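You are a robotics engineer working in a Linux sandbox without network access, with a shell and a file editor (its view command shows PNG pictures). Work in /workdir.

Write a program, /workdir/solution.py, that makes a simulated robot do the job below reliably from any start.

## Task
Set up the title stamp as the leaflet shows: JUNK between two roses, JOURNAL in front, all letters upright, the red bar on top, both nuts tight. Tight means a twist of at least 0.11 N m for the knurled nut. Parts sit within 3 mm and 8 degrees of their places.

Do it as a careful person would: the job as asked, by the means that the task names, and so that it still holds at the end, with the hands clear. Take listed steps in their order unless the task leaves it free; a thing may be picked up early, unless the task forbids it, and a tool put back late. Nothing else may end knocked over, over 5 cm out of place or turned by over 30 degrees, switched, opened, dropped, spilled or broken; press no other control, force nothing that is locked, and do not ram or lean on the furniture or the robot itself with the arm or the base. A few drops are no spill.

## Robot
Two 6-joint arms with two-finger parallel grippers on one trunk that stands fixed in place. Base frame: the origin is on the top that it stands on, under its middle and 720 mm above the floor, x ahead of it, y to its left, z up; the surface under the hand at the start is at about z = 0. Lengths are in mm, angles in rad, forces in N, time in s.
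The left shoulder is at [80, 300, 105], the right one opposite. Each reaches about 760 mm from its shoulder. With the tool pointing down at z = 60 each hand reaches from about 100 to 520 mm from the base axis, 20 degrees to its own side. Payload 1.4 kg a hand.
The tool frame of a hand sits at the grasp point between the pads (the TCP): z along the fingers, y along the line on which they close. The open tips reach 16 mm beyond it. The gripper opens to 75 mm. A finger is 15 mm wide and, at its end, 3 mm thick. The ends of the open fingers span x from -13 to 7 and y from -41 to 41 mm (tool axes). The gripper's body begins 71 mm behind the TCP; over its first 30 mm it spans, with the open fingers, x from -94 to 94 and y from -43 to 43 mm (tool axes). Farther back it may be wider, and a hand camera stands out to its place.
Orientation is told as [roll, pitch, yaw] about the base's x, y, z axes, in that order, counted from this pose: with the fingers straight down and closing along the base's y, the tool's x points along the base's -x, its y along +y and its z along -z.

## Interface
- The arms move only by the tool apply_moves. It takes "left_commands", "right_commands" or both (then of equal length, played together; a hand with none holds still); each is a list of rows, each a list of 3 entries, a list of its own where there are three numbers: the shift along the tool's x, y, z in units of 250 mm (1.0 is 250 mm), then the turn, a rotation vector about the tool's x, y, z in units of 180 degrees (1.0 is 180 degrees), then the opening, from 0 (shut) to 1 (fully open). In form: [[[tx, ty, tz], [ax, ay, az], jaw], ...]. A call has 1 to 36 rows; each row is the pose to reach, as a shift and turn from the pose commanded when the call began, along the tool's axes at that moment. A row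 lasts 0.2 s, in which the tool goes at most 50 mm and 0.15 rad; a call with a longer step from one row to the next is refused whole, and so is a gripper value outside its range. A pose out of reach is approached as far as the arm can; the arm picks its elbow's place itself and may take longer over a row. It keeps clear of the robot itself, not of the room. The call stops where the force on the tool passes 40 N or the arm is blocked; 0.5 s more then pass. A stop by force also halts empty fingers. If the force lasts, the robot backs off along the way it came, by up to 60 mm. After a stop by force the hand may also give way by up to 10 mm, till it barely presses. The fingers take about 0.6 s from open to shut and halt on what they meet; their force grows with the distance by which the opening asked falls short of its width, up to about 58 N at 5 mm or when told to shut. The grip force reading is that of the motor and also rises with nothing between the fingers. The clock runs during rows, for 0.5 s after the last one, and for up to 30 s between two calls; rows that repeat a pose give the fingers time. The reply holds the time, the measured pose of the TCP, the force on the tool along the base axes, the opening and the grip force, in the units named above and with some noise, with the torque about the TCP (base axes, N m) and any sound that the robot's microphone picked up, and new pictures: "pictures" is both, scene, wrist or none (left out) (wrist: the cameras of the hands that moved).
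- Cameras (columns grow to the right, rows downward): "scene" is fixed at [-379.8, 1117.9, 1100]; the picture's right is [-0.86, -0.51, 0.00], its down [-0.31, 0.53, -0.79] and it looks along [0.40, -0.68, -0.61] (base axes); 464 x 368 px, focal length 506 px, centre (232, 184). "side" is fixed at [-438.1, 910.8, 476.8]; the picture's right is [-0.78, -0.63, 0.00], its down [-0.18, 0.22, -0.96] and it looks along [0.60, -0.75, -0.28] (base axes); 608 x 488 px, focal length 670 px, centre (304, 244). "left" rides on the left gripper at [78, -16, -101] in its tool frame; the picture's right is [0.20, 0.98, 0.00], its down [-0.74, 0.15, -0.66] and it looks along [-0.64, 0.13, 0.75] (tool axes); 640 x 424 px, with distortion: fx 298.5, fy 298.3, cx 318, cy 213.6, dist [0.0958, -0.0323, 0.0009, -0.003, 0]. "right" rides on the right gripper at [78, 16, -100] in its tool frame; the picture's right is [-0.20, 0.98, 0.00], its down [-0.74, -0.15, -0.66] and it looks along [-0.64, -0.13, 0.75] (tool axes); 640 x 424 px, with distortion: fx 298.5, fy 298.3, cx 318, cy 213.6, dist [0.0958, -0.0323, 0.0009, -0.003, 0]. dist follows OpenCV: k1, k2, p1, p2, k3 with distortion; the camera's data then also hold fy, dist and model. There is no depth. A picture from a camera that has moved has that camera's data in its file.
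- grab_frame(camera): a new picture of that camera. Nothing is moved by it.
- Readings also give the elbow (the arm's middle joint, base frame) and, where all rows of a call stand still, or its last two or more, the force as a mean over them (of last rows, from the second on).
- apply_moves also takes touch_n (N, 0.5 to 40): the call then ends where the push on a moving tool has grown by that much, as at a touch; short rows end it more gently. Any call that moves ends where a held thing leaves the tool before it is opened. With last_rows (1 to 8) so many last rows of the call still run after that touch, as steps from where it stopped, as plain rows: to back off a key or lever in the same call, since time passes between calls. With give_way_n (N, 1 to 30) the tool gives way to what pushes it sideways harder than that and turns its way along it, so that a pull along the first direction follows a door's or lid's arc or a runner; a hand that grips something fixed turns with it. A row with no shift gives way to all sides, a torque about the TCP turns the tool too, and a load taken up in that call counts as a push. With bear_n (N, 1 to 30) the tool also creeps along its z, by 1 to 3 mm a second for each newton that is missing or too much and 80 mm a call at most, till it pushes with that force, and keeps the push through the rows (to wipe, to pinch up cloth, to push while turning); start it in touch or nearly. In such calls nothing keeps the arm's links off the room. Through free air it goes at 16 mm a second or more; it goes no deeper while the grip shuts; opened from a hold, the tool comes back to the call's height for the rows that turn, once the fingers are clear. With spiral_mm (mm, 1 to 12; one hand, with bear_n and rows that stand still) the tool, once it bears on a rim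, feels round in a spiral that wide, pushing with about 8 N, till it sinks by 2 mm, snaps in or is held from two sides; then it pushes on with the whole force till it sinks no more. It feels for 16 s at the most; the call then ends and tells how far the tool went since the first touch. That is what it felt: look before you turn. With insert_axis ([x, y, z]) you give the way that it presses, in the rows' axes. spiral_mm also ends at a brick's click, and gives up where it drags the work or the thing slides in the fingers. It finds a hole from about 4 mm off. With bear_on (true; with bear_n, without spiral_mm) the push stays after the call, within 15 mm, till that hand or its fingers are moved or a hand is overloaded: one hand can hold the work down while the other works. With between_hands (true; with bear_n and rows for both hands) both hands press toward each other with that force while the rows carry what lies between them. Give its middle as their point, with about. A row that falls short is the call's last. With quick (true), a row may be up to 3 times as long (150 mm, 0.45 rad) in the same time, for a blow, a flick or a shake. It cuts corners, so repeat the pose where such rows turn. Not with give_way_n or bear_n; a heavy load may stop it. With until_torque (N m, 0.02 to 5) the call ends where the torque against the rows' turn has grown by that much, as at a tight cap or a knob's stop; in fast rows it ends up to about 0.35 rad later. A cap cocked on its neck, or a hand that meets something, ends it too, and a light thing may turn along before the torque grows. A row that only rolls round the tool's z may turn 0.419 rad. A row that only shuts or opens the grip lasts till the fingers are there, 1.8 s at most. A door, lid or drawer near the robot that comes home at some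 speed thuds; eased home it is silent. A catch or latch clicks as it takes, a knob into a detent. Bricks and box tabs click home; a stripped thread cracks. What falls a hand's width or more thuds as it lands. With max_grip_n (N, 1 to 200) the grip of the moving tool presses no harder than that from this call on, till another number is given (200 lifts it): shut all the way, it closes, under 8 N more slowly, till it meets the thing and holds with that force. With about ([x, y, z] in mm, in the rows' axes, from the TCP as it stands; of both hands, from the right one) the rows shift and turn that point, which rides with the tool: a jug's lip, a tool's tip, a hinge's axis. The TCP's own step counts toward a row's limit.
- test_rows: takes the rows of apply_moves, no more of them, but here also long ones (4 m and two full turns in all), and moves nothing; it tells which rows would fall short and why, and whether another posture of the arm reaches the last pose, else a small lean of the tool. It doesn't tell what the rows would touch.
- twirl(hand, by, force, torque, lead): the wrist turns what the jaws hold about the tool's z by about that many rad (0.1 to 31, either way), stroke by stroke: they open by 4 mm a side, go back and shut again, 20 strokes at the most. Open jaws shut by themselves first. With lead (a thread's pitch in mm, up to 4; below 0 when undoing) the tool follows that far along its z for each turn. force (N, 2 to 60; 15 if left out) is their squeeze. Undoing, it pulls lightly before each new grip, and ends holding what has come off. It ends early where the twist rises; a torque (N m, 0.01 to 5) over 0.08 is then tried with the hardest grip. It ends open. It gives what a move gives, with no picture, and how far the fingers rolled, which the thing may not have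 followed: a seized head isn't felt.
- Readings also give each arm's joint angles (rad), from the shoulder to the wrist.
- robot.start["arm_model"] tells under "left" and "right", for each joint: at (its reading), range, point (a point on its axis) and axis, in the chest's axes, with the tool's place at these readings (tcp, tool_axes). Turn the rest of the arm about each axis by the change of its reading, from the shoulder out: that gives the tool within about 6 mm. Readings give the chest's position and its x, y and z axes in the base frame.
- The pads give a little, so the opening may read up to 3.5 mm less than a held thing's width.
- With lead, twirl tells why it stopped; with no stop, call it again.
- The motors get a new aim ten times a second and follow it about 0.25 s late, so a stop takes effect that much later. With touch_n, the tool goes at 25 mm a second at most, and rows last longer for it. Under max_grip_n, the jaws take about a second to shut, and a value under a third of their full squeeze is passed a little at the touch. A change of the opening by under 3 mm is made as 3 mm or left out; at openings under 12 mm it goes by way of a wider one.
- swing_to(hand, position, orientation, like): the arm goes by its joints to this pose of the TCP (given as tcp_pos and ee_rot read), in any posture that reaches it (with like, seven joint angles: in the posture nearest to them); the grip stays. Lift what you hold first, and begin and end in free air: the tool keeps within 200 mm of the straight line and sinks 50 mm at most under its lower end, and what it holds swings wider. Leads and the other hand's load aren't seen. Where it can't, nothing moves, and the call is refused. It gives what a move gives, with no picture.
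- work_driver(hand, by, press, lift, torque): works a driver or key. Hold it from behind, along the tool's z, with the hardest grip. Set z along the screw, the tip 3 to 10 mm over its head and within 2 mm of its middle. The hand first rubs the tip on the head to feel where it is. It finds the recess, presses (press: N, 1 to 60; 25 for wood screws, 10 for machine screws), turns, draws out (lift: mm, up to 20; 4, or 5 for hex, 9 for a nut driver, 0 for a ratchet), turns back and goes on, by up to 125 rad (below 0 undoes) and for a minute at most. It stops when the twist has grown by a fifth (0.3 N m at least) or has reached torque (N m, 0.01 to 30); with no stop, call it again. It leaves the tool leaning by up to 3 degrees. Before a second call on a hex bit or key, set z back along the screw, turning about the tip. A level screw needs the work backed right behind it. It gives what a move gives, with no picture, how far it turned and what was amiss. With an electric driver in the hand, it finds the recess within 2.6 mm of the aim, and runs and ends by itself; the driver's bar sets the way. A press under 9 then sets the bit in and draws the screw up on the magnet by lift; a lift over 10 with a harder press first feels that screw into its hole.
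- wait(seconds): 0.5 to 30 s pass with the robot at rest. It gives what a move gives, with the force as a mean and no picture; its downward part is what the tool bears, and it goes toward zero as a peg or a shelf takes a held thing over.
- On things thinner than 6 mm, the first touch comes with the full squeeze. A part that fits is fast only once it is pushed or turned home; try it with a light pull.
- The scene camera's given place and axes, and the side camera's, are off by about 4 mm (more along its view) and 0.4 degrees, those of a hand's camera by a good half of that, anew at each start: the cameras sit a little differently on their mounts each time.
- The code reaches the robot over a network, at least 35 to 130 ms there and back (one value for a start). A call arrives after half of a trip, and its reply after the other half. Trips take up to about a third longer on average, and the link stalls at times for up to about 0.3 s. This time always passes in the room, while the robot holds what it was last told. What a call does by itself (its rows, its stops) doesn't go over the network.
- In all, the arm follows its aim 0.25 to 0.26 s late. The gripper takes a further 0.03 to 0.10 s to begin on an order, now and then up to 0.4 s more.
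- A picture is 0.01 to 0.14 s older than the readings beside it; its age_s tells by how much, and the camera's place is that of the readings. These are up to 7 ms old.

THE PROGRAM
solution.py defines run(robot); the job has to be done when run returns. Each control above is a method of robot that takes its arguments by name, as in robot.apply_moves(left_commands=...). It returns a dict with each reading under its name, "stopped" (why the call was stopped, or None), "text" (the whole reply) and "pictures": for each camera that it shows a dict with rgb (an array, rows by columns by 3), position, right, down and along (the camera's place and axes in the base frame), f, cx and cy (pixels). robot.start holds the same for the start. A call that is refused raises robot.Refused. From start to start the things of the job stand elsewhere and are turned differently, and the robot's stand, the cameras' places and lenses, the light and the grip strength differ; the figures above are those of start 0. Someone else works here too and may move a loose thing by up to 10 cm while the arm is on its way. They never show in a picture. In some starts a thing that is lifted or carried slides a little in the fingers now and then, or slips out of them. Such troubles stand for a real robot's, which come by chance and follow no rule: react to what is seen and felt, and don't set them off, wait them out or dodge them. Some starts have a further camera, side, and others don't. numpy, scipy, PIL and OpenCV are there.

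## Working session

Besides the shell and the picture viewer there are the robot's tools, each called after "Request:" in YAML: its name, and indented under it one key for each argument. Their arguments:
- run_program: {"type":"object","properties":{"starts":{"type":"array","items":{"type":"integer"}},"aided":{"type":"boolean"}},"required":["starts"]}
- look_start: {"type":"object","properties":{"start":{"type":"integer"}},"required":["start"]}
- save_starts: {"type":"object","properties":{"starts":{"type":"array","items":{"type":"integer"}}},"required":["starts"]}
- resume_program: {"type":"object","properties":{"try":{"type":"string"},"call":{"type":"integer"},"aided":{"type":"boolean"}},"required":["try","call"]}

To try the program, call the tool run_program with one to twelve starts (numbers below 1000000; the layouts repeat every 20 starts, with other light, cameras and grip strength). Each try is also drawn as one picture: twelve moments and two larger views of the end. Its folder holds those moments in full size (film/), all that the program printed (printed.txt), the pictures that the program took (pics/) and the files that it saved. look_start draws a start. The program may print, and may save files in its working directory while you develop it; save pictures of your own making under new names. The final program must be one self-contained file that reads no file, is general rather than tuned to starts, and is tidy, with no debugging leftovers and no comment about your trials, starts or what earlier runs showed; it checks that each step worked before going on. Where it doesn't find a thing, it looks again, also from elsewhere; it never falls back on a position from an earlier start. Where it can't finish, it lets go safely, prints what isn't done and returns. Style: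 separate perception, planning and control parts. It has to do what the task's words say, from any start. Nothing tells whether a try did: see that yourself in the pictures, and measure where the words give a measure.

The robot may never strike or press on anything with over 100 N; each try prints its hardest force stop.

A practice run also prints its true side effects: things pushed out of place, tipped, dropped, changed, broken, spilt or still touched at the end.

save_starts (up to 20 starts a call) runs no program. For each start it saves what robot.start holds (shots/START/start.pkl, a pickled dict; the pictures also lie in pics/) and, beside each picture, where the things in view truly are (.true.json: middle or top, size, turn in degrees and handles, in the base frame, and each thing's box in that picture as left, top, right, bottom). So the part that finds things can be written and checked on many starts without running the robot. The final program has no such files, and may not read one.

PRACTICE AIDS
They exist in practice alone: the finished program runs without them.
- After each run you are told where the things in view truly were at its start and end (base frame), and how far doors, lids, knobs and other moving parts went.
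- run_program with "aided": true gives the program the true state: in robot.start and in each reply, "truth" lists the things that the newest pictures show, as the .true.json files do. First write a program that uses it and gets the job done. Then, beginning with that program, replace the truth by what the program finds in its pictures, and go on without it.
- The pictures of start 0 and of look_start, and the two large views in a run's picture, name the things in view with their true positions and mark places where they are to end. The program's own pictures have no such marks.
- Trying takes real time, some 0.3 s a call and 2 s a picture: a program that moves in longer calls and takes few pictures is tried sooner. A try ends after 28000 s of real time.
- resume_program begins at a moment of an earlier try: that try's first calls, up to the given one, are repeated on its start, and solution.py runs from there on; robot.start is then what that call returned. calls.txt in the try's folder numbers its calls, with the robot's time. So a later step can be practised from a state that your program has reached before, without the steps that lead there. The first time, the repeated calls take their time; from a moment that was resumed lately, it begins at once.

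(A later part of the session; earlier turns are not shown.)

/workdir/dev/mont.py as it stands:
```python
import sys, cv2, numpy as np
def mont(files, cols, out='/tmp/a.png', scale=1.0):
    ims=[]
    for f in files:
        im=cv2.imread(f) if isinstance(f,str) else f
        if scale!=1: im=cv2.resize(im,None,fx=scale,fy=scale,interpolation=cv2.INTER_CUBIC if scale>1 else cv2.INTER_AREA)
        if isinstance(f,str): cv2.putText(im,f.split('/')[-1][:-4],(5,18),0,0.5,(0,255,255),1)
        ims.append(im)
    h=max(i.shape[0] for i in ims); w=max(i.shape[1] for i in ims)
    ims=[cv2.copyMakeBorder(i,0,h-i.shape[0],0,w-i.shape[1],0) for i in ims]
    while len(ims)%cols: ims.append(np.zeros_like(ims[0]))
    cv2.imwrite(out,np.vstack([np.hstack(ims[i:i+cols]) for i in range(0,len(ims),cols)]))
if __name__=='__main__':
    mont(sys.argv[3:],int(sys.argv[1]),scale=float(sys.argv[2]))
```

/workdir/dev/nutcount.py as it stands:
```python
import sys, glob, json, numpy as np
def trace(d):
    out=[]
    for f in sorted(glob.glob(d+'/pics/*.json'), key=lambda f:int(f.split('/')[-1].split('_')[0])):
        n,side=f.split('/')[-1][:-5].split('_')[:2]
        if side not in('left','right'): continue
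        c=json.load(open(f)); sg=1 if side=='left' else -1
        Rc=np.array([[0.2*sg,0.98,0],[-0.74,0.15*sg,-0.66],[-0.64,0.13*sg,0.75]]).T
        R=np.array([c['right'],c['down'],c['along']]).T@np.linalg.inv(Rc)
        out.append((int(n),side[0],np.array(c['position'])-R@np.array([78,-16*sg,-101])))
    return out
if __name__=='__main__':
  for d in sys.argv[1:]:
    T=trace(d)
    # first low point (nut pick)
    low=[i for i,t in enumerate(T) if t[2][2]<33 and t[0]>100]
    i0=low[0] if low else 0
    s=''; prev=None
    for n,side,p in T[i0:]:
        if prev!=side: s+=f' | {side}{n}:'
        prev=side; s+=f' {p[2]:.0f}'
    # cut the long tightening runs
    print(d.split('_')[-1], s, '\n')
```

Request:
run_program:
  starts: [1130,1131,1132,1133,1134,1135,1136,1137,1138,1139]

```text
start 1130: the program ran to its end; ended at 683 s after 388 calls; force stops 0; side effects: none; picture: runs/038_start1130/film.png
truly, at the start (base frame, mm): rose stamp middle [310.0, 275.0, 27.0], turned -90.0 degrees; letter j stamp middle [250.0, 275.0, 27.0], turned -90.0 degrees; letter u stamp middle [250.0, -315.0, 27.0], turned 0.0 degrees; letter n stamp middle [250.0, 175.0, 27.0], turned 0.0 degrees; letter k stamp middle [310.0, -315.0, 27.0], turned -90.0 degrees; rose stamp middle [250.0, -215.0, 27.0], turned -180.0 degrees; letter j stamp middle [250.0, -265.0, 27.0], turned -90.0 degrees; letter o stamp middle [250.0, 225.0, 27.0], turned -90.0 degrees; letter u stamp middle [310.0, 125.0, 27.0], turned -180.0 degrees; letter r stamp middle [310.0, -165.0, 27.0], turned -90.0 degrees; letter n stamp middle [310.0, 225.0, 27.0], turned 0.0 degrees; letter a stamp middle [250.0, 125.0, 27.0], turned -90.0 degrees; letter l stamp middle [310.0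, -215.0, 27.0], turned -90.0 degrees; pressure bar middle [385.0, -20.0, 31.0], turned -90.0 degrees; knurled nut middle [380.0, 136.0, 12.0], turned -90.0 degrees; knurled nut middle [380.0, -176.0, 12.0], turned -90.0 degrees
truly, at the end (base frame, mm): rose stamp middle [296.0, 28.0, 27.0], turned -180.0 degrees; letter j stamp middle [254.0, 37.0, 27.0], turned -90.0 degrees; letter u stamp middle [296.0, -11.0, 27.0], turned -90.0 degrees; letter n stamp middle [296.0, -29.0, 27.0], turned -90.0 degrees; letter k stamp middle [296.0, -49.0, 27.0], turned -90.0 degrees; rose stamp middle [296.0, -67.0, 27.0], turned -90.0 degrees; letter j stamp middle [296.0, 8.0, 27.0], turned -90.0 degrees; letter o stamp middle [254.0, 18.0, 27.0], turned -90.0 degrees; letter u stamp middle [254.0, -1.0, 27.0], turned -90.0 degrees; letter r stamp middle [254.0, -20.0, 27.0], turned -90.0 degrees; letter n stamp middle [254.0, -39.0, 27.0], turned -90.0 degrees; letter a stamp middle [254.0, -58.0, 27.0], turned -90.0 degrees; letter l stamp middle [254.0, -77.0, 27.0], turned -90.0 degrees; pressure bar middle [275.0, -20.0, 65.0], turned -90.0 degrees; knurled nut middle [276.0, 62.0, 59.0], turned -156.0 degrees; knurled nut middle [275.0, -102.0, 59.0], turned -36.0 degrees
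The title stamp is set up.

start 1131: the program ran to its end; ended at 819 s after 461 calls; force stops 0; side effects: none; picture: runs/038_start1131/film.png
truly, at the start (base frame, mm): rose stamp middle [310.0, 275.0, 27.0], turned -90.0 degrees; letter j stamp middle [250.0, 275.0, 27.0], turned -90.0 degrees; letter u stamp middle [250.0, -315.0, 27.0], turned 0.0 degrees; letter n stamp middle [250.0, 175.0, 27.0], turned 0.0 degrees; letter k stamp middle [310.0, -315.0, 27.0], turned -90.0 degrees; rose stamp middle [250.0, -215.0, 27.0], turned -180.0 degrees; letter j stamp middle [250.0, -265.0, 27.0], turned -90.0 degrees; letter o stamp middle [250.0, 225.0, 27.0], turned -90.0 degrees; letter u stamp middle [310.0, 125.0, 27.0], turned -180.0 degrees; letter r stamp middle [310.0, -165.0, 27.0], turned -90.0 degrees; letter n stamp middle [310.0, 225.0, 27.0], turned 0.0 degrees; letter a stamp middle [250.0, 125.0, 27.0], turned -90.0 degrees; letter l stamp middle [310.0, -215.0, 27.0], turned -90.0 degrees; pressure bar middle [385.0, -20.0, 31.0], turned -90.0 degrees; knurled nut middle [390.0, 125.0, 12.0], turned -1.0 degrees; knurled nut middle [380.0, -176.0, 12.0], turned -90.0 degrees
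truly, at the end (base frame, mm): rose stamp middle [296.0, 28.0, 27.0], turned -180.0 degrees; letter j stamp middle [296.0, 9.0, 27.0], turned -90.0 degrees; letter u stamp middle [254.0, 0.0, 27.0], turned -90.0 degrees; letter n stamp middle [297.0, -29.0, 27.0], turned -90.0 degrees; letter k stamp middle [296.0, -48.0, 27.0], turned -90.0 degrees; rose stamp middle [296.0, -67.0, 27.0], turned -90.0 degrees; letter j stamp middle [254.0, 38.0, 27.0], turned -90.0 degrees; letter o stamp middle [254.0, 19.0, 27.0], turned -90.0 degrees; letter u stamp middle [296.0, -10.0, 27.0], turned -90.0 degrees; letter r stamp middle [254.0, -19.0, 27.0], turned -90.0 degrees; letter n stamp middle [254.0, -38.0, 27.0], turned -90.0 degrees; letter l stamp middle [254.0, -76.0, 27.0], turned -90.0 degrees; pressure bar middle [275.0, -19.0, 65.0], turned -90.0 degrees; knurled nut middle [276.0, 63.0, 59.0], turned 22.0 degrees; knurled nut middle [275.0, -101.0, 59.0], turned -66.0 degrees; letter m stamp middle [310.0, -265.0, 27.0], turned 180.0 degrees
The title stamp is set up.

start 1132: the program ran to its end; ended at 782 s after 695 calls; force stops 0; side effects: none; picture: runs/038_start1132/film.png
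truly, at the start (base frame, mm): rose stamp middle [260.0, 325.0, 27.0], turned -90.0 degrees; letter j stamp middle [200.0, 325.0, 27.0], turned -90.0 degrees; letter u stamp middle [180.0, -285.0, 27.0], turned -53.0 degrees; letter n stamp middle [200.0, 225.0, 27.0], turned 0.0 degrees; letter k stamp middle [260.0, -265.0, 27.0], turned -90.0 degrees; rose stamp middle [200.0, -165.0, 27.0], turned -180.0 degrees; letter j stamp middle [200.0, -215.0, 27.0], turned -90.0 degrees; letter o stamp middle [200.0, 275.0, 27.0], turned -90.0 degrees; letter u stamp middle [260.0, 175.0, 27.0], turned -180.0 degrees; letter r stamp middle [260.0, -115.0, 27.0], turned -90.0 degrees; letter n stamp middle [260.0, 275.0, 27.0], turned 0.0 degrees; letter a stamp middle [200.0, 175.0, 27.0], turned -90.0 degrees; letter l stamp middle [260.0, -165.0, 27.0], turned -90.0 degrees; pressure bar middle [335.0, 30.0, 31.0], turned -90.0 degrees; knurled nut middle [330.0, 186.0, 12.0], turned -90.0 degrees; knurled nut middle [330.0, -126.0, 12.0], turned -90.0 degrees
truly, at the end (base frame, mm): rose stamp middle [246.0, 77.0, 27.0], turned -180.0 degrees; letter j stamp middle [204.0, 87.0, 27.0], turned -90.0 degrees; letter u stamp middle [205.0, 49.0, 27.0], turned -90.0 degrees; letter n stamp middle [205.0, 11.0, 27.0], turned -90.0 degrees; letter k stamp middle [247.0, 1.0, 27.0], turned -90.0 degrees; rose stamp middle [247.0, -18.0, 27.0], turned -90.0 degrees; letter j stamp middle [246.0, 58.0, 27.0], turned -90.0 degrees; letter o stamp middle [205.0, 68.0, 27.0], turned -90.0 degrees; letter u stamp middle [247.0, 39.0, 27.0], turned -90.0 degrees; letter r stamp middle [205.0, 30.0, 27.0], turned -90.0 degrees; letter n stamp middle [246.0, 20.0, 27.0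], turned -90.0 degrees; letter a stamp middle [204.0, -8.0, 27.0], turned -90.0 degrees; letter l stamp middle [205.0, -27.0, 27.0], turned -90.0 degrees; pressure bar middle [226.0, 29.0, 65.0], turned -90.0 degrees; knurled nut middle [226.0, 111.0, 59.0], turned -156.0 degrees; knurled nut middle [226.0, -53.0, 59.0], turned -119.0 degrees
The title stamp is set up.

start 1133: the program ran to its end; ended at 744 s after 423 calls; force stops 0; side effects: none; picture: runs/038_start1133/film.png
truly, at the start (base frame, mm): rose stamp middle [310.0, 225.0, 27.0], turned -90.0 degrees; letter j stamp middle [250.0, 225.0, 27.0], turned -90.0 degrees; letter u stamp middle [250.0, -365.0, 27.0], turned 0.0 degrees; letter n stamp middle [250.0, 125.0, 27.0], turned 0.0 degrees; letter k stamp middle [310.0, -365.0, 27.0], turned -90.0 degrees; rose stamp middle [250.0, -265.0, 27.0], turned -180.0 degrees; letter j stamp middle [250.0, -315.0, 27.0], turned -90.0 degrees; letter o stamp middle [250.0, 175.0, 27.0], turned -90.0 degrees; letter u stamp middle [310.0, 75.0, 27.0], turned -180.0 degrees; letter r stamp middle [310.0, -215.0, 27.0], turned -90.0 degrees; letter n stamp middle [310.0, 175.0, 27.0], turned 0.0 degrees; letter a stamp middle [250.0, 75.0, 27.0], turned -90.0 degrees; letter l stamp middle [310.0, -265.0, 27.0], turned -90.0 degrees; pressure bar middle [362.0, -116.0, 29.0], turned 90.0 degrees; knurled nut middle [380.0, 86.0, 12.0], turned -90.0 degrees; knurled nut middle [380.0, -226.0, 12.0], turned -90.0 degrees
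truly, at the end (base frame, mm): rose stamp middle [296.0, -23.0, 27.0], turned 180.0 degrees; letter j stamp middle [254.0, -13.0, 27.0], turned -90.0 degrees; letter u stamp middle [254.0, -51.0, 27.0], turned -90.0 degrees; letter n stamp middle [296.0, -80.0, 27.0], turned -90.0 degrees; letter k stamp middle [296.0, -99.0, 27.0], turned -90.0 degrees; rose stamp middle [296.0, -118.0, 27.0], turned 180.0 degrees; letter j stamp middle [296.0, -42.0, 27.0], turned -90.0 degrees; letter o stamp middle [254.0, -32.0, 27.0], turned -90.0 degrees; letter u stamp middle [296.0, -61.0, 27.0], turned -90.0 degrees; letter r stamp middle [254.0, -70.0, 27.0], turned -90.0 degrees; letter n stamp middle [254.0, -89.0, 27.0], turned -90.0 degrees; letter a stamp middle [254.0, -108.0, 27.0], turned -90.0 degrees; letter l stamp middle [254.0, -127.0, 27.0], turned -90.0 degrees; pressure bar middle [275.0, -70.0, 65.0], turned 89.0 degrees; knurled nut middle [276.0, 11.0, 59.0], turned -107.0 degrees; knurled nut middle [274.0, -153.0, 59.0], turned -66.0 degrees
The title stamp is set up.

start 1134: the program ran to its end; ended at 787 s after 607 calls; force stops 0; side effects: none; picture: runs/038_start1134/film.png
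truly, at the start (base frame, mm): rose stamp middle [260.0, 325.0, 27.0], turned -90.0 degrees; letter j stamp middle [200.0, 325.0, 27.0], turned -90.0 degrees; letter u stamp middle [200.0, -265.0, 27.0], turned 0.0 degrees; letter n stamp middle [200.0, 225.0, 27.0], turned 0.0 degrees; letter k stamp middle [260.0, -265.0, 27.0], turned -90.0 degrees; rose stamp middle [200.0, -165.0, 27.0], turned -180.0 degrees; letter j stamp middle [200.0, -215.0, 27.0], turned -90.0 degrees; letter o stamp middle [200.0, 275.0, 27.0], turned -90.0 degrees; letter u stamp middle [260.0, 175.0, 27.0], turned -180.0 degrees; letter r stamp middle [260.0, -115.0, 27.0], turned -90.0 degrees; letter n stamp middle [260.0, 275.0, 27.0], turned 0.0 degrees; letter a stamp middle [200.0, 175.0, 27.0], turned -90.0 degrees; letter l stamp middle [260.0, -165.0, 27.0], turned -90.0 degrees; pressure bar middle [359.0, 33.0, 29.0], turned -98.0 degrees; knurled nut middle [330.0, 186.0, 12.0], turned -90.0 degrees; knurled nut middle [331.0, -107.0, 12.0], turned -19.0 degrees
truly, at the end (base frame, mm): rose stamp middle [246.0, 78.0, 27.0], turned 90.0 degrees; letter j stamp middle [204.0, 87.0, 27.0], turned -90.0 degrees; letter u stamp middle [204.0, 49.0, 27.0], turned -90.0 degrees; letter n stamp middle [204.0, 11.0, 27.0], turned -90.0 degrees; letter k stamp middle [246.0, 1.0, 27.0], turned -90.0 degrees; rose stamp middle [246.0, -17.0, 27.0], turned -90.0 degrees; letter j stamp middle [246.0, 58.0, 27.0], turned -90.0 degrees; letter o stamp middle [204.0, 68.0, 27.0], turned -90.0 degrees; letter u stamp middle [246.0, 39.0, 27.0], turned -90.0 degrees; letter r stamp middle [204.0, 30.0, 27.0], turned -90.0 degrees; letter n stamp middle [246.0, 20.0, 27.0], turned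 -90.0 degrees; letter a stamp middle [204.0, -8.0, 27.0], turned -90.0 degrees; letter l stamp middle [204.0, -27.0, 27.0], turned -90.0 degrees; pressure bar middle [225.0, 30.0, 65.0], turned -90.0 degrees; knurled nut middle [226.0, 112.0, 59.0], turned -155.0 degrees; knurled nut middle [226.0, -52.0, 59.0], turned -22.0 degrees
The title stamp is set up.

start 1135: the program ran to its end; ended at 766 s after 424 calls; force stops 0; side effects: none; picture: runs/038_start1135/film.png
truly, at the start (base frame, mm): rose stamp middle [310.0, 275.0, 27.0], turned -90.0 degrees; letter j stamp middle [250.0, 275.0, 27.0], turned -90.0 degrees; letter u stamp middle [250.0, -315.0, 27.0], turned 0.0 degrees; letter n stamp middle [250.0, 175.0, 27.0], turned 0.0 degrees; letter k stamp middle [310.0, -315.0, 27.0], turned -90.0 degrees; rose stamp middle [250.0, -215.0, 27.0], turned -180.0 degrees; letter j stamp middle [250.0, -265.0, 27.0], turned -90.0 degrees; letter o stamp middle [250.0, 225.0, 27.0], turned -90.0 degrees; letter u stamp middle [310.0, 125.0, 27.0], turned -180.0 degrees; letter r stamp middle [310.0, -165.0, 27.0], turned -90.0 degrees; letter n stamp middle [310.0, 225.0, 27.0], turned 0.0 degrees; letter a stamp middle [250.0, 125.0, 27.0], turned -90.0 degrees; letter l stamp middle [310.0, -215.0, 27.0], turned -90.0 degrees; pressure bar middle [385.0, -20.0, 31.0], turned -90.0 degrees; knurled nut middle [399.0, 156.0, 12.0], turned 3.0 degrees; knurled nut middle [380.0, -176.0, 12.0], turned -90.0 degrees
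truly, at the end (base frame, mm): rose stamp middle [296.0, 28.0, 27.0], turned 180.0 degrees; letter j stamp middle [254.0, 37.0, 27.0], turned -90.0 degrees; letter u stamp middle [296.0, -11.0, 27.0], turned -90.0 degrees; letter k stamp middle [296.0, -49.0, 27.0], turned -90.0 degrees; rose stamp middle [296.0, -67.0, 27.0], turned 180.0 degrees; letter j stamp middle [296.0, 8.0, 27.0], turned -90.0 degrees; letter o stamp middle [254.0, 18.0, 27.0], turned -90.0 degrees; letter u stamp middle [254.0, -1.0, 27.0], turned -90.0 degrees; letter r stamp middle [254.0, -20.0, 27.0], turned -90.0 degrees; letter n stamp middle [296.0, -29.0, 27.0], turned -90.0 degrees; letter l stamp middle [254.0, -77.0, 27.0], turned -90.0 degrees; pressure bar middle [275.0, -20.0, 65.0], turned -91.0 degrees; knurled nut middle [276.0, 62.0, 59.0], turned 25.0 degrees; knurled nut middle [275.0, -102.0, 59.0], turned -37.0 degrees; letter m stamp middle [310.0, -265.0, 27.0], turned 180.0 degrees; letter s stamp middle [250.0, -165.0, 27.0], turned -90.0 degrees
The title stamp is set up.

start 1136: the program ran to its end; ended at 679 s after 391 calls; force stops 0; side effects: none; picture: runs/038_start1136/film.png
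truly, at the start (base frame, mm): rose stamp middle [310.0, 275.0, 27.0], turned -90.0 degrees; letter j stamp middle [250.0, 275.0, 27.0], turned -90.0 degrees; letter u stamp middle [250.0, -315.0, 27.0], turned 0.0 degrees; letter n stamp middle [250.0, 175.0, 27.0], turned 0.0 degrees; letter k stamp middle [310.0, -315.0, 27.0], turned -90.0 degrees; rose stamp middle [250.0, -215.0, 27.0], turned -180.0 degrees; letter j stamp middle [250.0, -265.0, 27.0], turned -90.0 degrees; letter o stamp middle [250.0, 225.0, 27.0], turned -90.0 degrees; letter u stamp middle [310.0, 125.0, 27.0], turned -180.0 degrees; letter r stamp middle [310.0, -165.0, 27.0], turned -90.0 degrees; letter n stamp middle [310.0, 225.0, 27.0], turned 0.0 degrees; letter a stamp middle [250.0, 125.0, 27.0], turned -90.0 degrees; letter l stamp middle [310.0, -215.0, 27.0], turned -90.0 degrees; pressure bar middle [363.0, -6.0, 29.0], turned -83.0 degrees; knurled nut middle [380.0, 136.0, 12.0], turned -90.0 degrees; knurled nut middle [362.0, -156.0, 12.0], turned -104.0 degrees
truly, at the end (base frame, mm): rose stamp middle [296.0, 27.0, 27.0], turned 180.0 degrees; letter j stamp middle [254.0, 37.0, 27.0], turned -90.0 degrees; letter u stamp middle [296.0, -11.0, 27.0], turned -90.0 degrees; letter n stamp middle [296.0, -30.0, 27.0], turned -90.0 degrees; letter k stamp middle [296.0, -49.0, 27.0], turned -90.0 degrees; rose stamp middle [296.0, -68.0, 27.0], turned -90.0 degrees; letter j stamp middle [296.0, 8.0, 27.0], turned -90.0 degrees; letter o stamp middle [254.0, 18.0, 27.0], turned -90.0 degrees; letter u stamp middle [254.0, -1.0, 27.0], turned -90.0 degrees; letter r stamp middle [254.0, -20.0, 27.0], turned -90.0 degrees; letter n stamp middle [254.0, -39.0, 27.0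], turned -90.0 degrees; letter a stamp middle [254.0, -58.0, 27.0], turned -90.0 degrees; letter l stamp middle [254.0, -77.0, 27.0], turned -90.0 degrees; pressure bar middle [274.0, -21.0, 65.0], turned -90.0 degrees; knurled nut middle [275.0, 62.0, 59.0], turned -86.0 degrees; knurled nut middle [275.0, -102.0, 59.0], turned -79.0 degrees
The title stamp is set up.

start 1137: the program ran to its end; ended at 719 s after 402 calls; force stops 0; side effects: none; picture: runs/038_start1137/film.png
truly, at the start (base frame, mm): rose stamp middle [310.0, 325.0, 27.0], turned -90.0 degrees; letter j stamp middle [250.0, 325.0, 27.0], turned -90.0 degrees; letter u stamp middle [250.0, -265.0, 27.0], turned 0.0 degrees; letter n stamp middle [250.0, 225.0, 27.0], turned 0.0 degrees; letter k stamp middle [310.0, -265.0, 27.0], turned -90.0 degrees; rose stamp middle [250.0, -165.0, 27.0], turned -180.0 degrees; letter j stamp middle [250.0, -215.0, 27.0], turned -90.0 degrees; letter o stamp middle [250.0, 275.0, 27.0], turned -90.0 degrees; letter u stamp middle [310.0, 175.0, 27.0], turned -180.0 degrees; letter r stamp middle [310.0, -115.0, 27.0], turned -90.0 degrees; letter n stamp middle [310.0, 275.0, 27.0], turned 0.0 degrees; letter a stamp middle [250.0, 175.0, 27.0], turned -90.0 degrees; letter l stamp middle [310.0, -165.0, 27.0], turned -90.0 degrees; pressure bar middle [385.0, 30.0, 31.0], turned -90.0 degrees; knurled nut middle [362.0, 201.0, 12.0], turned -138.0 degrees; knurled nut middle [380.0, -126.0, 12.0], turned -90.0 degrees
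truly, at the end (base frame, mm): rose stamp middle [296.0, 77.0, 27.0], turned -90.0 degrees; letter j stamp middle [254.0, 87.0, 27.0], turned -90.0 degrees; letter u stamp middle [296.0, 40.0, 27.0], turned -90.0 degrees; letter n stamp middle [296.0, 21.0, 27.0], turned -90.0 degrees; letter k stamp middle [296.0, 2.0, 27.0], turned -90.0 degrees; rose stamp middle [296.0, -18.0, 27.0], turned -90.0 degrees; letter j stamp middle [296.0, 58.0, 27.0], turned -90.0 degrees; letter o stamp middle [254.0, 68.0, 27.0], turned -90.0 degrees; letter u stamp middle [254.0, 49.0, 27.0], turned -91.0 degrees; letter r stamp middle [254.0, 30.0, 27.0], turned -90.0 degrees; letter n stamp middle [254.0, 11.0, 27.0], turned -90.0 degrees; letter a stamp middle [254.0, -8.0, 27.0], turned -90.0 degrees; letter l stamp middle [254.0, -27.0, 27.0], turned -90.0 degrees; pressure bar middle [274.0, 30.0, 65.0], turned -90.0 degrees; knurled nut middle [275.0, 112.0, 59.0], turned -150.0 degrees; knurled nut middle [274.0, -52.0, 59.0], turned -105.0 degrees
The title stamp is set up.

start 1138: the program ran to its end; ended at 711 s after 409 calls; force stops 0; side effects: none; picture: runs/038_start1138/film.png
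truly, at the start (base frame, mm): rose stamp middle [310.0, 275.0, 27.0], turned -90.0 degrees; letter j stamp middle [250.0, 275.0, 27.0], turned -90.0 degrees; letter u stamp middle [250.0, -315.0, 27.0], turned 0.0 degrees; letter n stamp middle [250.0, 175.0, 27.0], turned 0.0 degrees; letter k stamp middle [310.0, -315.0, 27.0], turned -90.0 degrees; rose stamp middle [250.0, -215.0, 27.0], turned -180.0 degrees; letter j stamp middle [250.0, -265.0, 27.0], turned -90.0 degrees; letter o stamp middle [250.0, 225.0, 27.0], turned -90.0 degrees; letter u stamp middle [310.0, 125.0, 27.0], turned -180.0 degrees; letter r stamp middle [310.0, -165.0, 27.0], turned -90.0 degrees; letter n stamp middle [310.0, 225.0, 27.0], turned 0.0 degrees; letter a stamp middle [250.0, 125.0, 27.0], turned -90.0 degrees; letter l stamp middle [310.0, -215.0, 27.0], turned -90.0 degrees; pressure bar middle [403.0, -37.0, 29.0], turned 62.0 degrees; knurled nut middle [390.0, 146.0, 12.0], turned -28.0 degrees; knurled nut middle [380.0, -176.0, 12.0], turned -90.0 degrees
truly, at the end (base frame, mm): rose stamp middle [296.0, 28.0, 27.0], turned 180.0 degrees; letter j stamp middle [254.0, 37.0, 27.0], turned -90.0 degrees; letter u stamp middle [296.0, -10.0, 27.0], turned -90.0 degrees; letter n stamp middle [254.0, -39.0, 27.0], turned -90.0 degrees; letter k stamp middle [296.0, -49.0, 27.0], turned -90.0 degrees; rose stamp middle [296.0, -68.0, 27.0], turned 180.0 degrees; letter j stamp middle [296.0, 8.0, 27.0], turned -90.0 degrees; letter o stamp middle [254.0, 18.0, 27.0], turned -90.0 degrees; letter u stamp middle [254.0, -1.0, 27.0], turned -90.0 degrees; letter r stamp middle [254.0, -20.0, 27.0], turned -90.0 degrees; letter n stamp middle [296.0, -29.0, 27.0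], turned -90.0 degrees; letter l stamp middle [254.0, -77.0, 27.0], turned -90.0 degrees; pressure bar middle [274.0, -21.0, 65.0], turned 90.0 degrees; knurled nut middle [276.0, 62.0, 59.0], turned 30.0 degrees; knurled nut middle [275.0, -102.0, 59.0], turned -38.0 degrees; letter m stamp middle [310.0, -265.0, 27.0], turned 180.0 degrees
The title stamp is set up.

start 1139: the program ran to its end; ended at 710 s after 411 calls; force stops 0; side effects: none; picture: runs/038_start1139/film.png
truly, at the start (base frame, mm): rose stamp middle [310.0, 275.0, 27.0], turned -90.0 degrees; letter j stamp middle [250.0, 275.0, 27.0], turned -90.0 degrees; letter u stamp middle [250.0, -315.0, 27.0], turned 0.0 degrees; letter n stamp middle [250.0, 175.0, 27.0], turned 0.0 degrees; letter k stamp middle [310.0, -315.0, 27.0], turned -90.0 degrees; rose stamp middle [250.0, -215.0, 27.0], turned -180.0 degrees; letter j stamp middle [250.0, -265.0, 27.0], turned -90.0 degrees; letter o stamp middle [250.0, 225.0, 27.0], turned -90.0 degrees; letter u stamp middle [310.0, 125.0, 27.0], turned -180.0 degrees; letter r stamp middle [310.0, -165.0, 27.0], turned -90.0 degrees; letter n stamp middle [310.0, 225.0, 27.0], turned 0.0 degrees; letter a stamp middle [250.0, 125.0, 27.0], turned -90.0 degrees; letter l stamp middle [310.0, -215.0, 27.0], turned -90.0 degrees; pressure bar middle [385.0, -20.0, 31.0], turned -90.0 degrees; knurled nut middle [370.0, 148.0, 12.0], turned -104.0 degrees; knurled nut middle [361.0, -158.0, 12.0], turned -2.0 degrees
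truly, at the end (base frame, mm): rose stamp middle [296.0, 27.0, 27.0], turned 180.0 degrees; letter j stamp middle [254.0, 37.0, 27.0], turned -90.0 degrees; letter u stamp middle [254.0, -1.0, 27.0], turned -90.0 degrees; letter n stamp middle [297.0, -30.0, 27.0], turned -90.0 degrees; letter k stamp middle [296.0, -49.0, 27.0], turned -90.0 degrees; rose stamp middle [296.0, -68.0, 27.0], turned 180.0 degrees; letter j stamp middle [296.0, 9.0, 27.0], turned -90.0 degrees; letter o stamp middle [254.0, 18.0, 27.0], turned -90.0 degrees; letter u stamp middle [296.0, -10.0, 27.0], turned -90.0 degrees; letter r stamp middle [254.0, -20.0, 27.0], turned -90.0 degrees; letter n stamp middle [254.0, -39.0, 27.0], turned -90.0 degrees; letter a stamp middle [254.0, -58.0, 27.0], turned -90.0 degrees; letter l stamp middle [254.0, -77.0, 27.0], turned -90.0 degrees; pressure bar middle [275.0, -19.0, 65.0], turned -90.0 degrees; knurled nut middle [276.0, 62.0, 59.0], turned -132.0 degrees; knurled nut middle [275.0, -102.0, 59.0], turned 23.0 degrees
The title stamp is set up.
```

```bash
cd /workdir; cmp solution.py dev/solution_final_v3.py && echo same; ls runs | tail -15; ls runs/038* | head -40; cat dev/trace.py; cat dev/crop.py
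```

```text
same
036_start1129
037_start1120
037_start1122
037_start1123
037_start1126
038_start1130
038_start1131
038_start1132
038_start1133
038_start1134
038_start1135
038_start1136
038_start1137
038_start1138
038_start1139
runs/038_start1130:
calls.txt
film
film.png
pics
printed.txt
solution.py

runs/038_start1131:
calls.txt
film
film.png
pics
printed.txt
solution.py

runs/038_start1132:
calls.txt
film
film.png
pics
printed.txt
solution.py

runs/038_start1133:
calls.txt
film
film.png
pics
printed.txt
solution.py

runs/038_start1134:
calls.txt
film
film.png
pics
printed.txt
solution.py

import sys, glob, json, numpy as np
d=sys.argv[1]; a=int(sys.argv[2]); b=int(sys.argv[3])
out=[]
for f in sorted(glob.glob(d+'/pics/*.json'), key=lambda f:int(f.split('/')[-1].split('_')[0])):
    n,side=f.split('/')[-1][:-5].split('_')[:2]
    if side not in('left','right') or not a<=int(n)<=b: continue
    c=json.load(open(f))
    sg=1 if side=='left' else -1
    Rc=np.array([[0.2*sg,0.98,0],[-0.74,0.15*sg,-0.66],[-0.64,0.13*sg,0.75]]).T
    Rb=np.array([c['right'],c['down'],c['along']]).T
    R=Rb@np.linalg.inv(Rc)
    p=np.array(c['position'])-R@np.array([78,-16*sg,-101])
    out.append(f"{n}{side[0]}({p[0]:.0f},{p[1]:.0f},{p[2]:.0f})")
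print(' '.join(out))
import sys, glob, cv2, numpy as np
sys.path.insert(0,'dev')
from mont import mont
d=sys.argv[1]; out=sys.argv[2]; cols=int(sys.argv[3]); x0,y0,x1,y1=map(int,sys.argv[4].split(',')); sc=float(sys.argv[5])
ims=[]
for n in sys.argv[6:]:
    f=glob.glob(f'{d}/pics/{int(n):03d}_*.png')[0]
    im=cv2.resize(cv2.imread(f)[y0:y1,x0:x1],None,fx=sc,fy=sc,interpolation=cv2.INTER_CUBIC)
    cv2.putText(im,f.split('/')[-1][:-4],(5,16),0,0.5,(0,255,255),1); ims.append(im)
mont(ims,cols,out)
```

```bash
cd /workdir; python3 dev/nutcount.py runs/038* 2>&1 | head -80
```

```text
start1130  | l272: 25 24 46 100 89 87 78 103 95 79 77 80 77 80 79 79 79 80 78 78 76 76 76 76 76 75 75 75 75 101 | r352: 50 23 23 45 98 87 84 85 85 76 101 96 79 77 76 77 79 79 78 77 78 78 76 77 76 76 75 75 75 75 74 72 74 73 74 73 101 

start1131  | l314: 22 22 25 25 49 100 89 89 87 79 106 95 79 79 79 78 75 79 77 78 78 79 78 78 78 77 77 75 76 75 75 76 74 73 73 73 73 74 74 74 74 101 | r415: 51 22 22 44 97 87 85 76 102 96 77 75 76 75 77 77 76 75 76 75 76 74 74 74 74 74 73 73 73 73 74 72 73 70 71 72 71 71 97 

start1132  | l550: 24 22 46 100 87 86 78 105 99 81 78 80 79 80 80 79 79 79 79 78 77 77 77 77 76 76 76 76 75 76 75 75 74 74 74 74 73 74 75 75 102 | r653: 54 25 24 47 99 89 89 87 79 105 98 78 78 78 77 77 78 78 79 78 78 76 76 77 77 77 75 76 76 76 76 76 76 74 74 74 73 75 73 74 72 72 72 99 

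start1133  | l256: 26 27 27 49 102 90 87 79 107 | r269: 94 76 76 79 76 78 76 79 78 78 78 78 77 76 76 76 76 76 74 73 74 74 73 73 75 73 72 100 49 24 23 46 97 87 86 84 86 85 84 85 77 102 97 76 74 74 75 73 77 78 77 73 76 77 77 75 74 75 76 76 76 75 75 75 75 74 74 74 74 74 73 73 73 72 72 72 72 71 72 72 72 72 71 72 72 72 72 72 100 

start1134  | l457: 24 24 48 98 86 85 86 77 104 96 81 75 79 82 77 79 81 80 81 81 79 79 80 78 79 78 77 78 78 78 78 78 77 75 75 75 75 76 76 75 75 76 76 75 75 103 | r568: 54 23 22 45 98 88 86 86 87 78 104 96 77 76 77 78 77 78 79 77 76 76 77 77 77 76 76 76 76 76 76 75 76 75 74 75 74 74 74 73 72 72 98 

start1135  | l300: 26 25 48 103 90 88 89 89 80 106 99 82 79 78 79 81 79 78 80 80 78 78 78 78 78 78 78 77 75 76 77 75 74 75 76 75 75 75 101 | r388: 52 23 23 23 46 99 86 85 85 85 86 85 85 77 104 96 81 78 77 76 78 79 79 77 77 77 77 75 76 76 75 76 75 73 72 74 73 73 100 

start1136  | l270: 24 22 46 98 88 86 77 103 96 81 75 79 73 79 79 80 79 80 78 77 77 77 77 77 75 76 75 75 75 74 102 | r350: 50 22 22 22 45 95 99 86 83 83 85 84 83 85 76 102 96 75 76 75 76 75 76 76 78 76 74 76 77 76 77 74 74 74 74 74 74 72 72 72 99 

start1137  | l268: 25 25 47 100 89 87 87 78 103 97 78 76 77 77 77 77 77 75 75 75 75 75 73 74 73 73 74 72 72 72 72 73 100 | r350: 50 24 23 46 98 88 85 86 77 102 98 82 79 74 80 76 79 79 78 77 76 77 79 81 79 78 78 77 77 76 76 76 76 74 77 77 77 77 76 76 75 75 76 76 74 76 75 102 

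start1138  | l293: 22 21 21 43 100 89 87 87 77 103 98 82 77 81 76 81 80 80 81 79 80 80 80 78 78 79 78 77 78 77 76 103 | r374: 50 24 24 23 46 99 85 83 85 84 83 85 84 76 101 95 77 75 76 77 76 75 75 75 76 75 74 73 73 74 72 71 72 71 71 71 98 

start1139  | l294: 24 24 47 100 100 89 87 87 87 86 88 87 78 103 100 85 81 85 81 83 83 83 84 84 82 81 82 82 82 82 83 80 79 80 79 106 | r380: 50 23 21 44 96 85 85 75 100 95 78 76 73 76 78 77 74 77 78 77 76 77 76 76 75 75 75 75 73 73 73 72 73 101 
```

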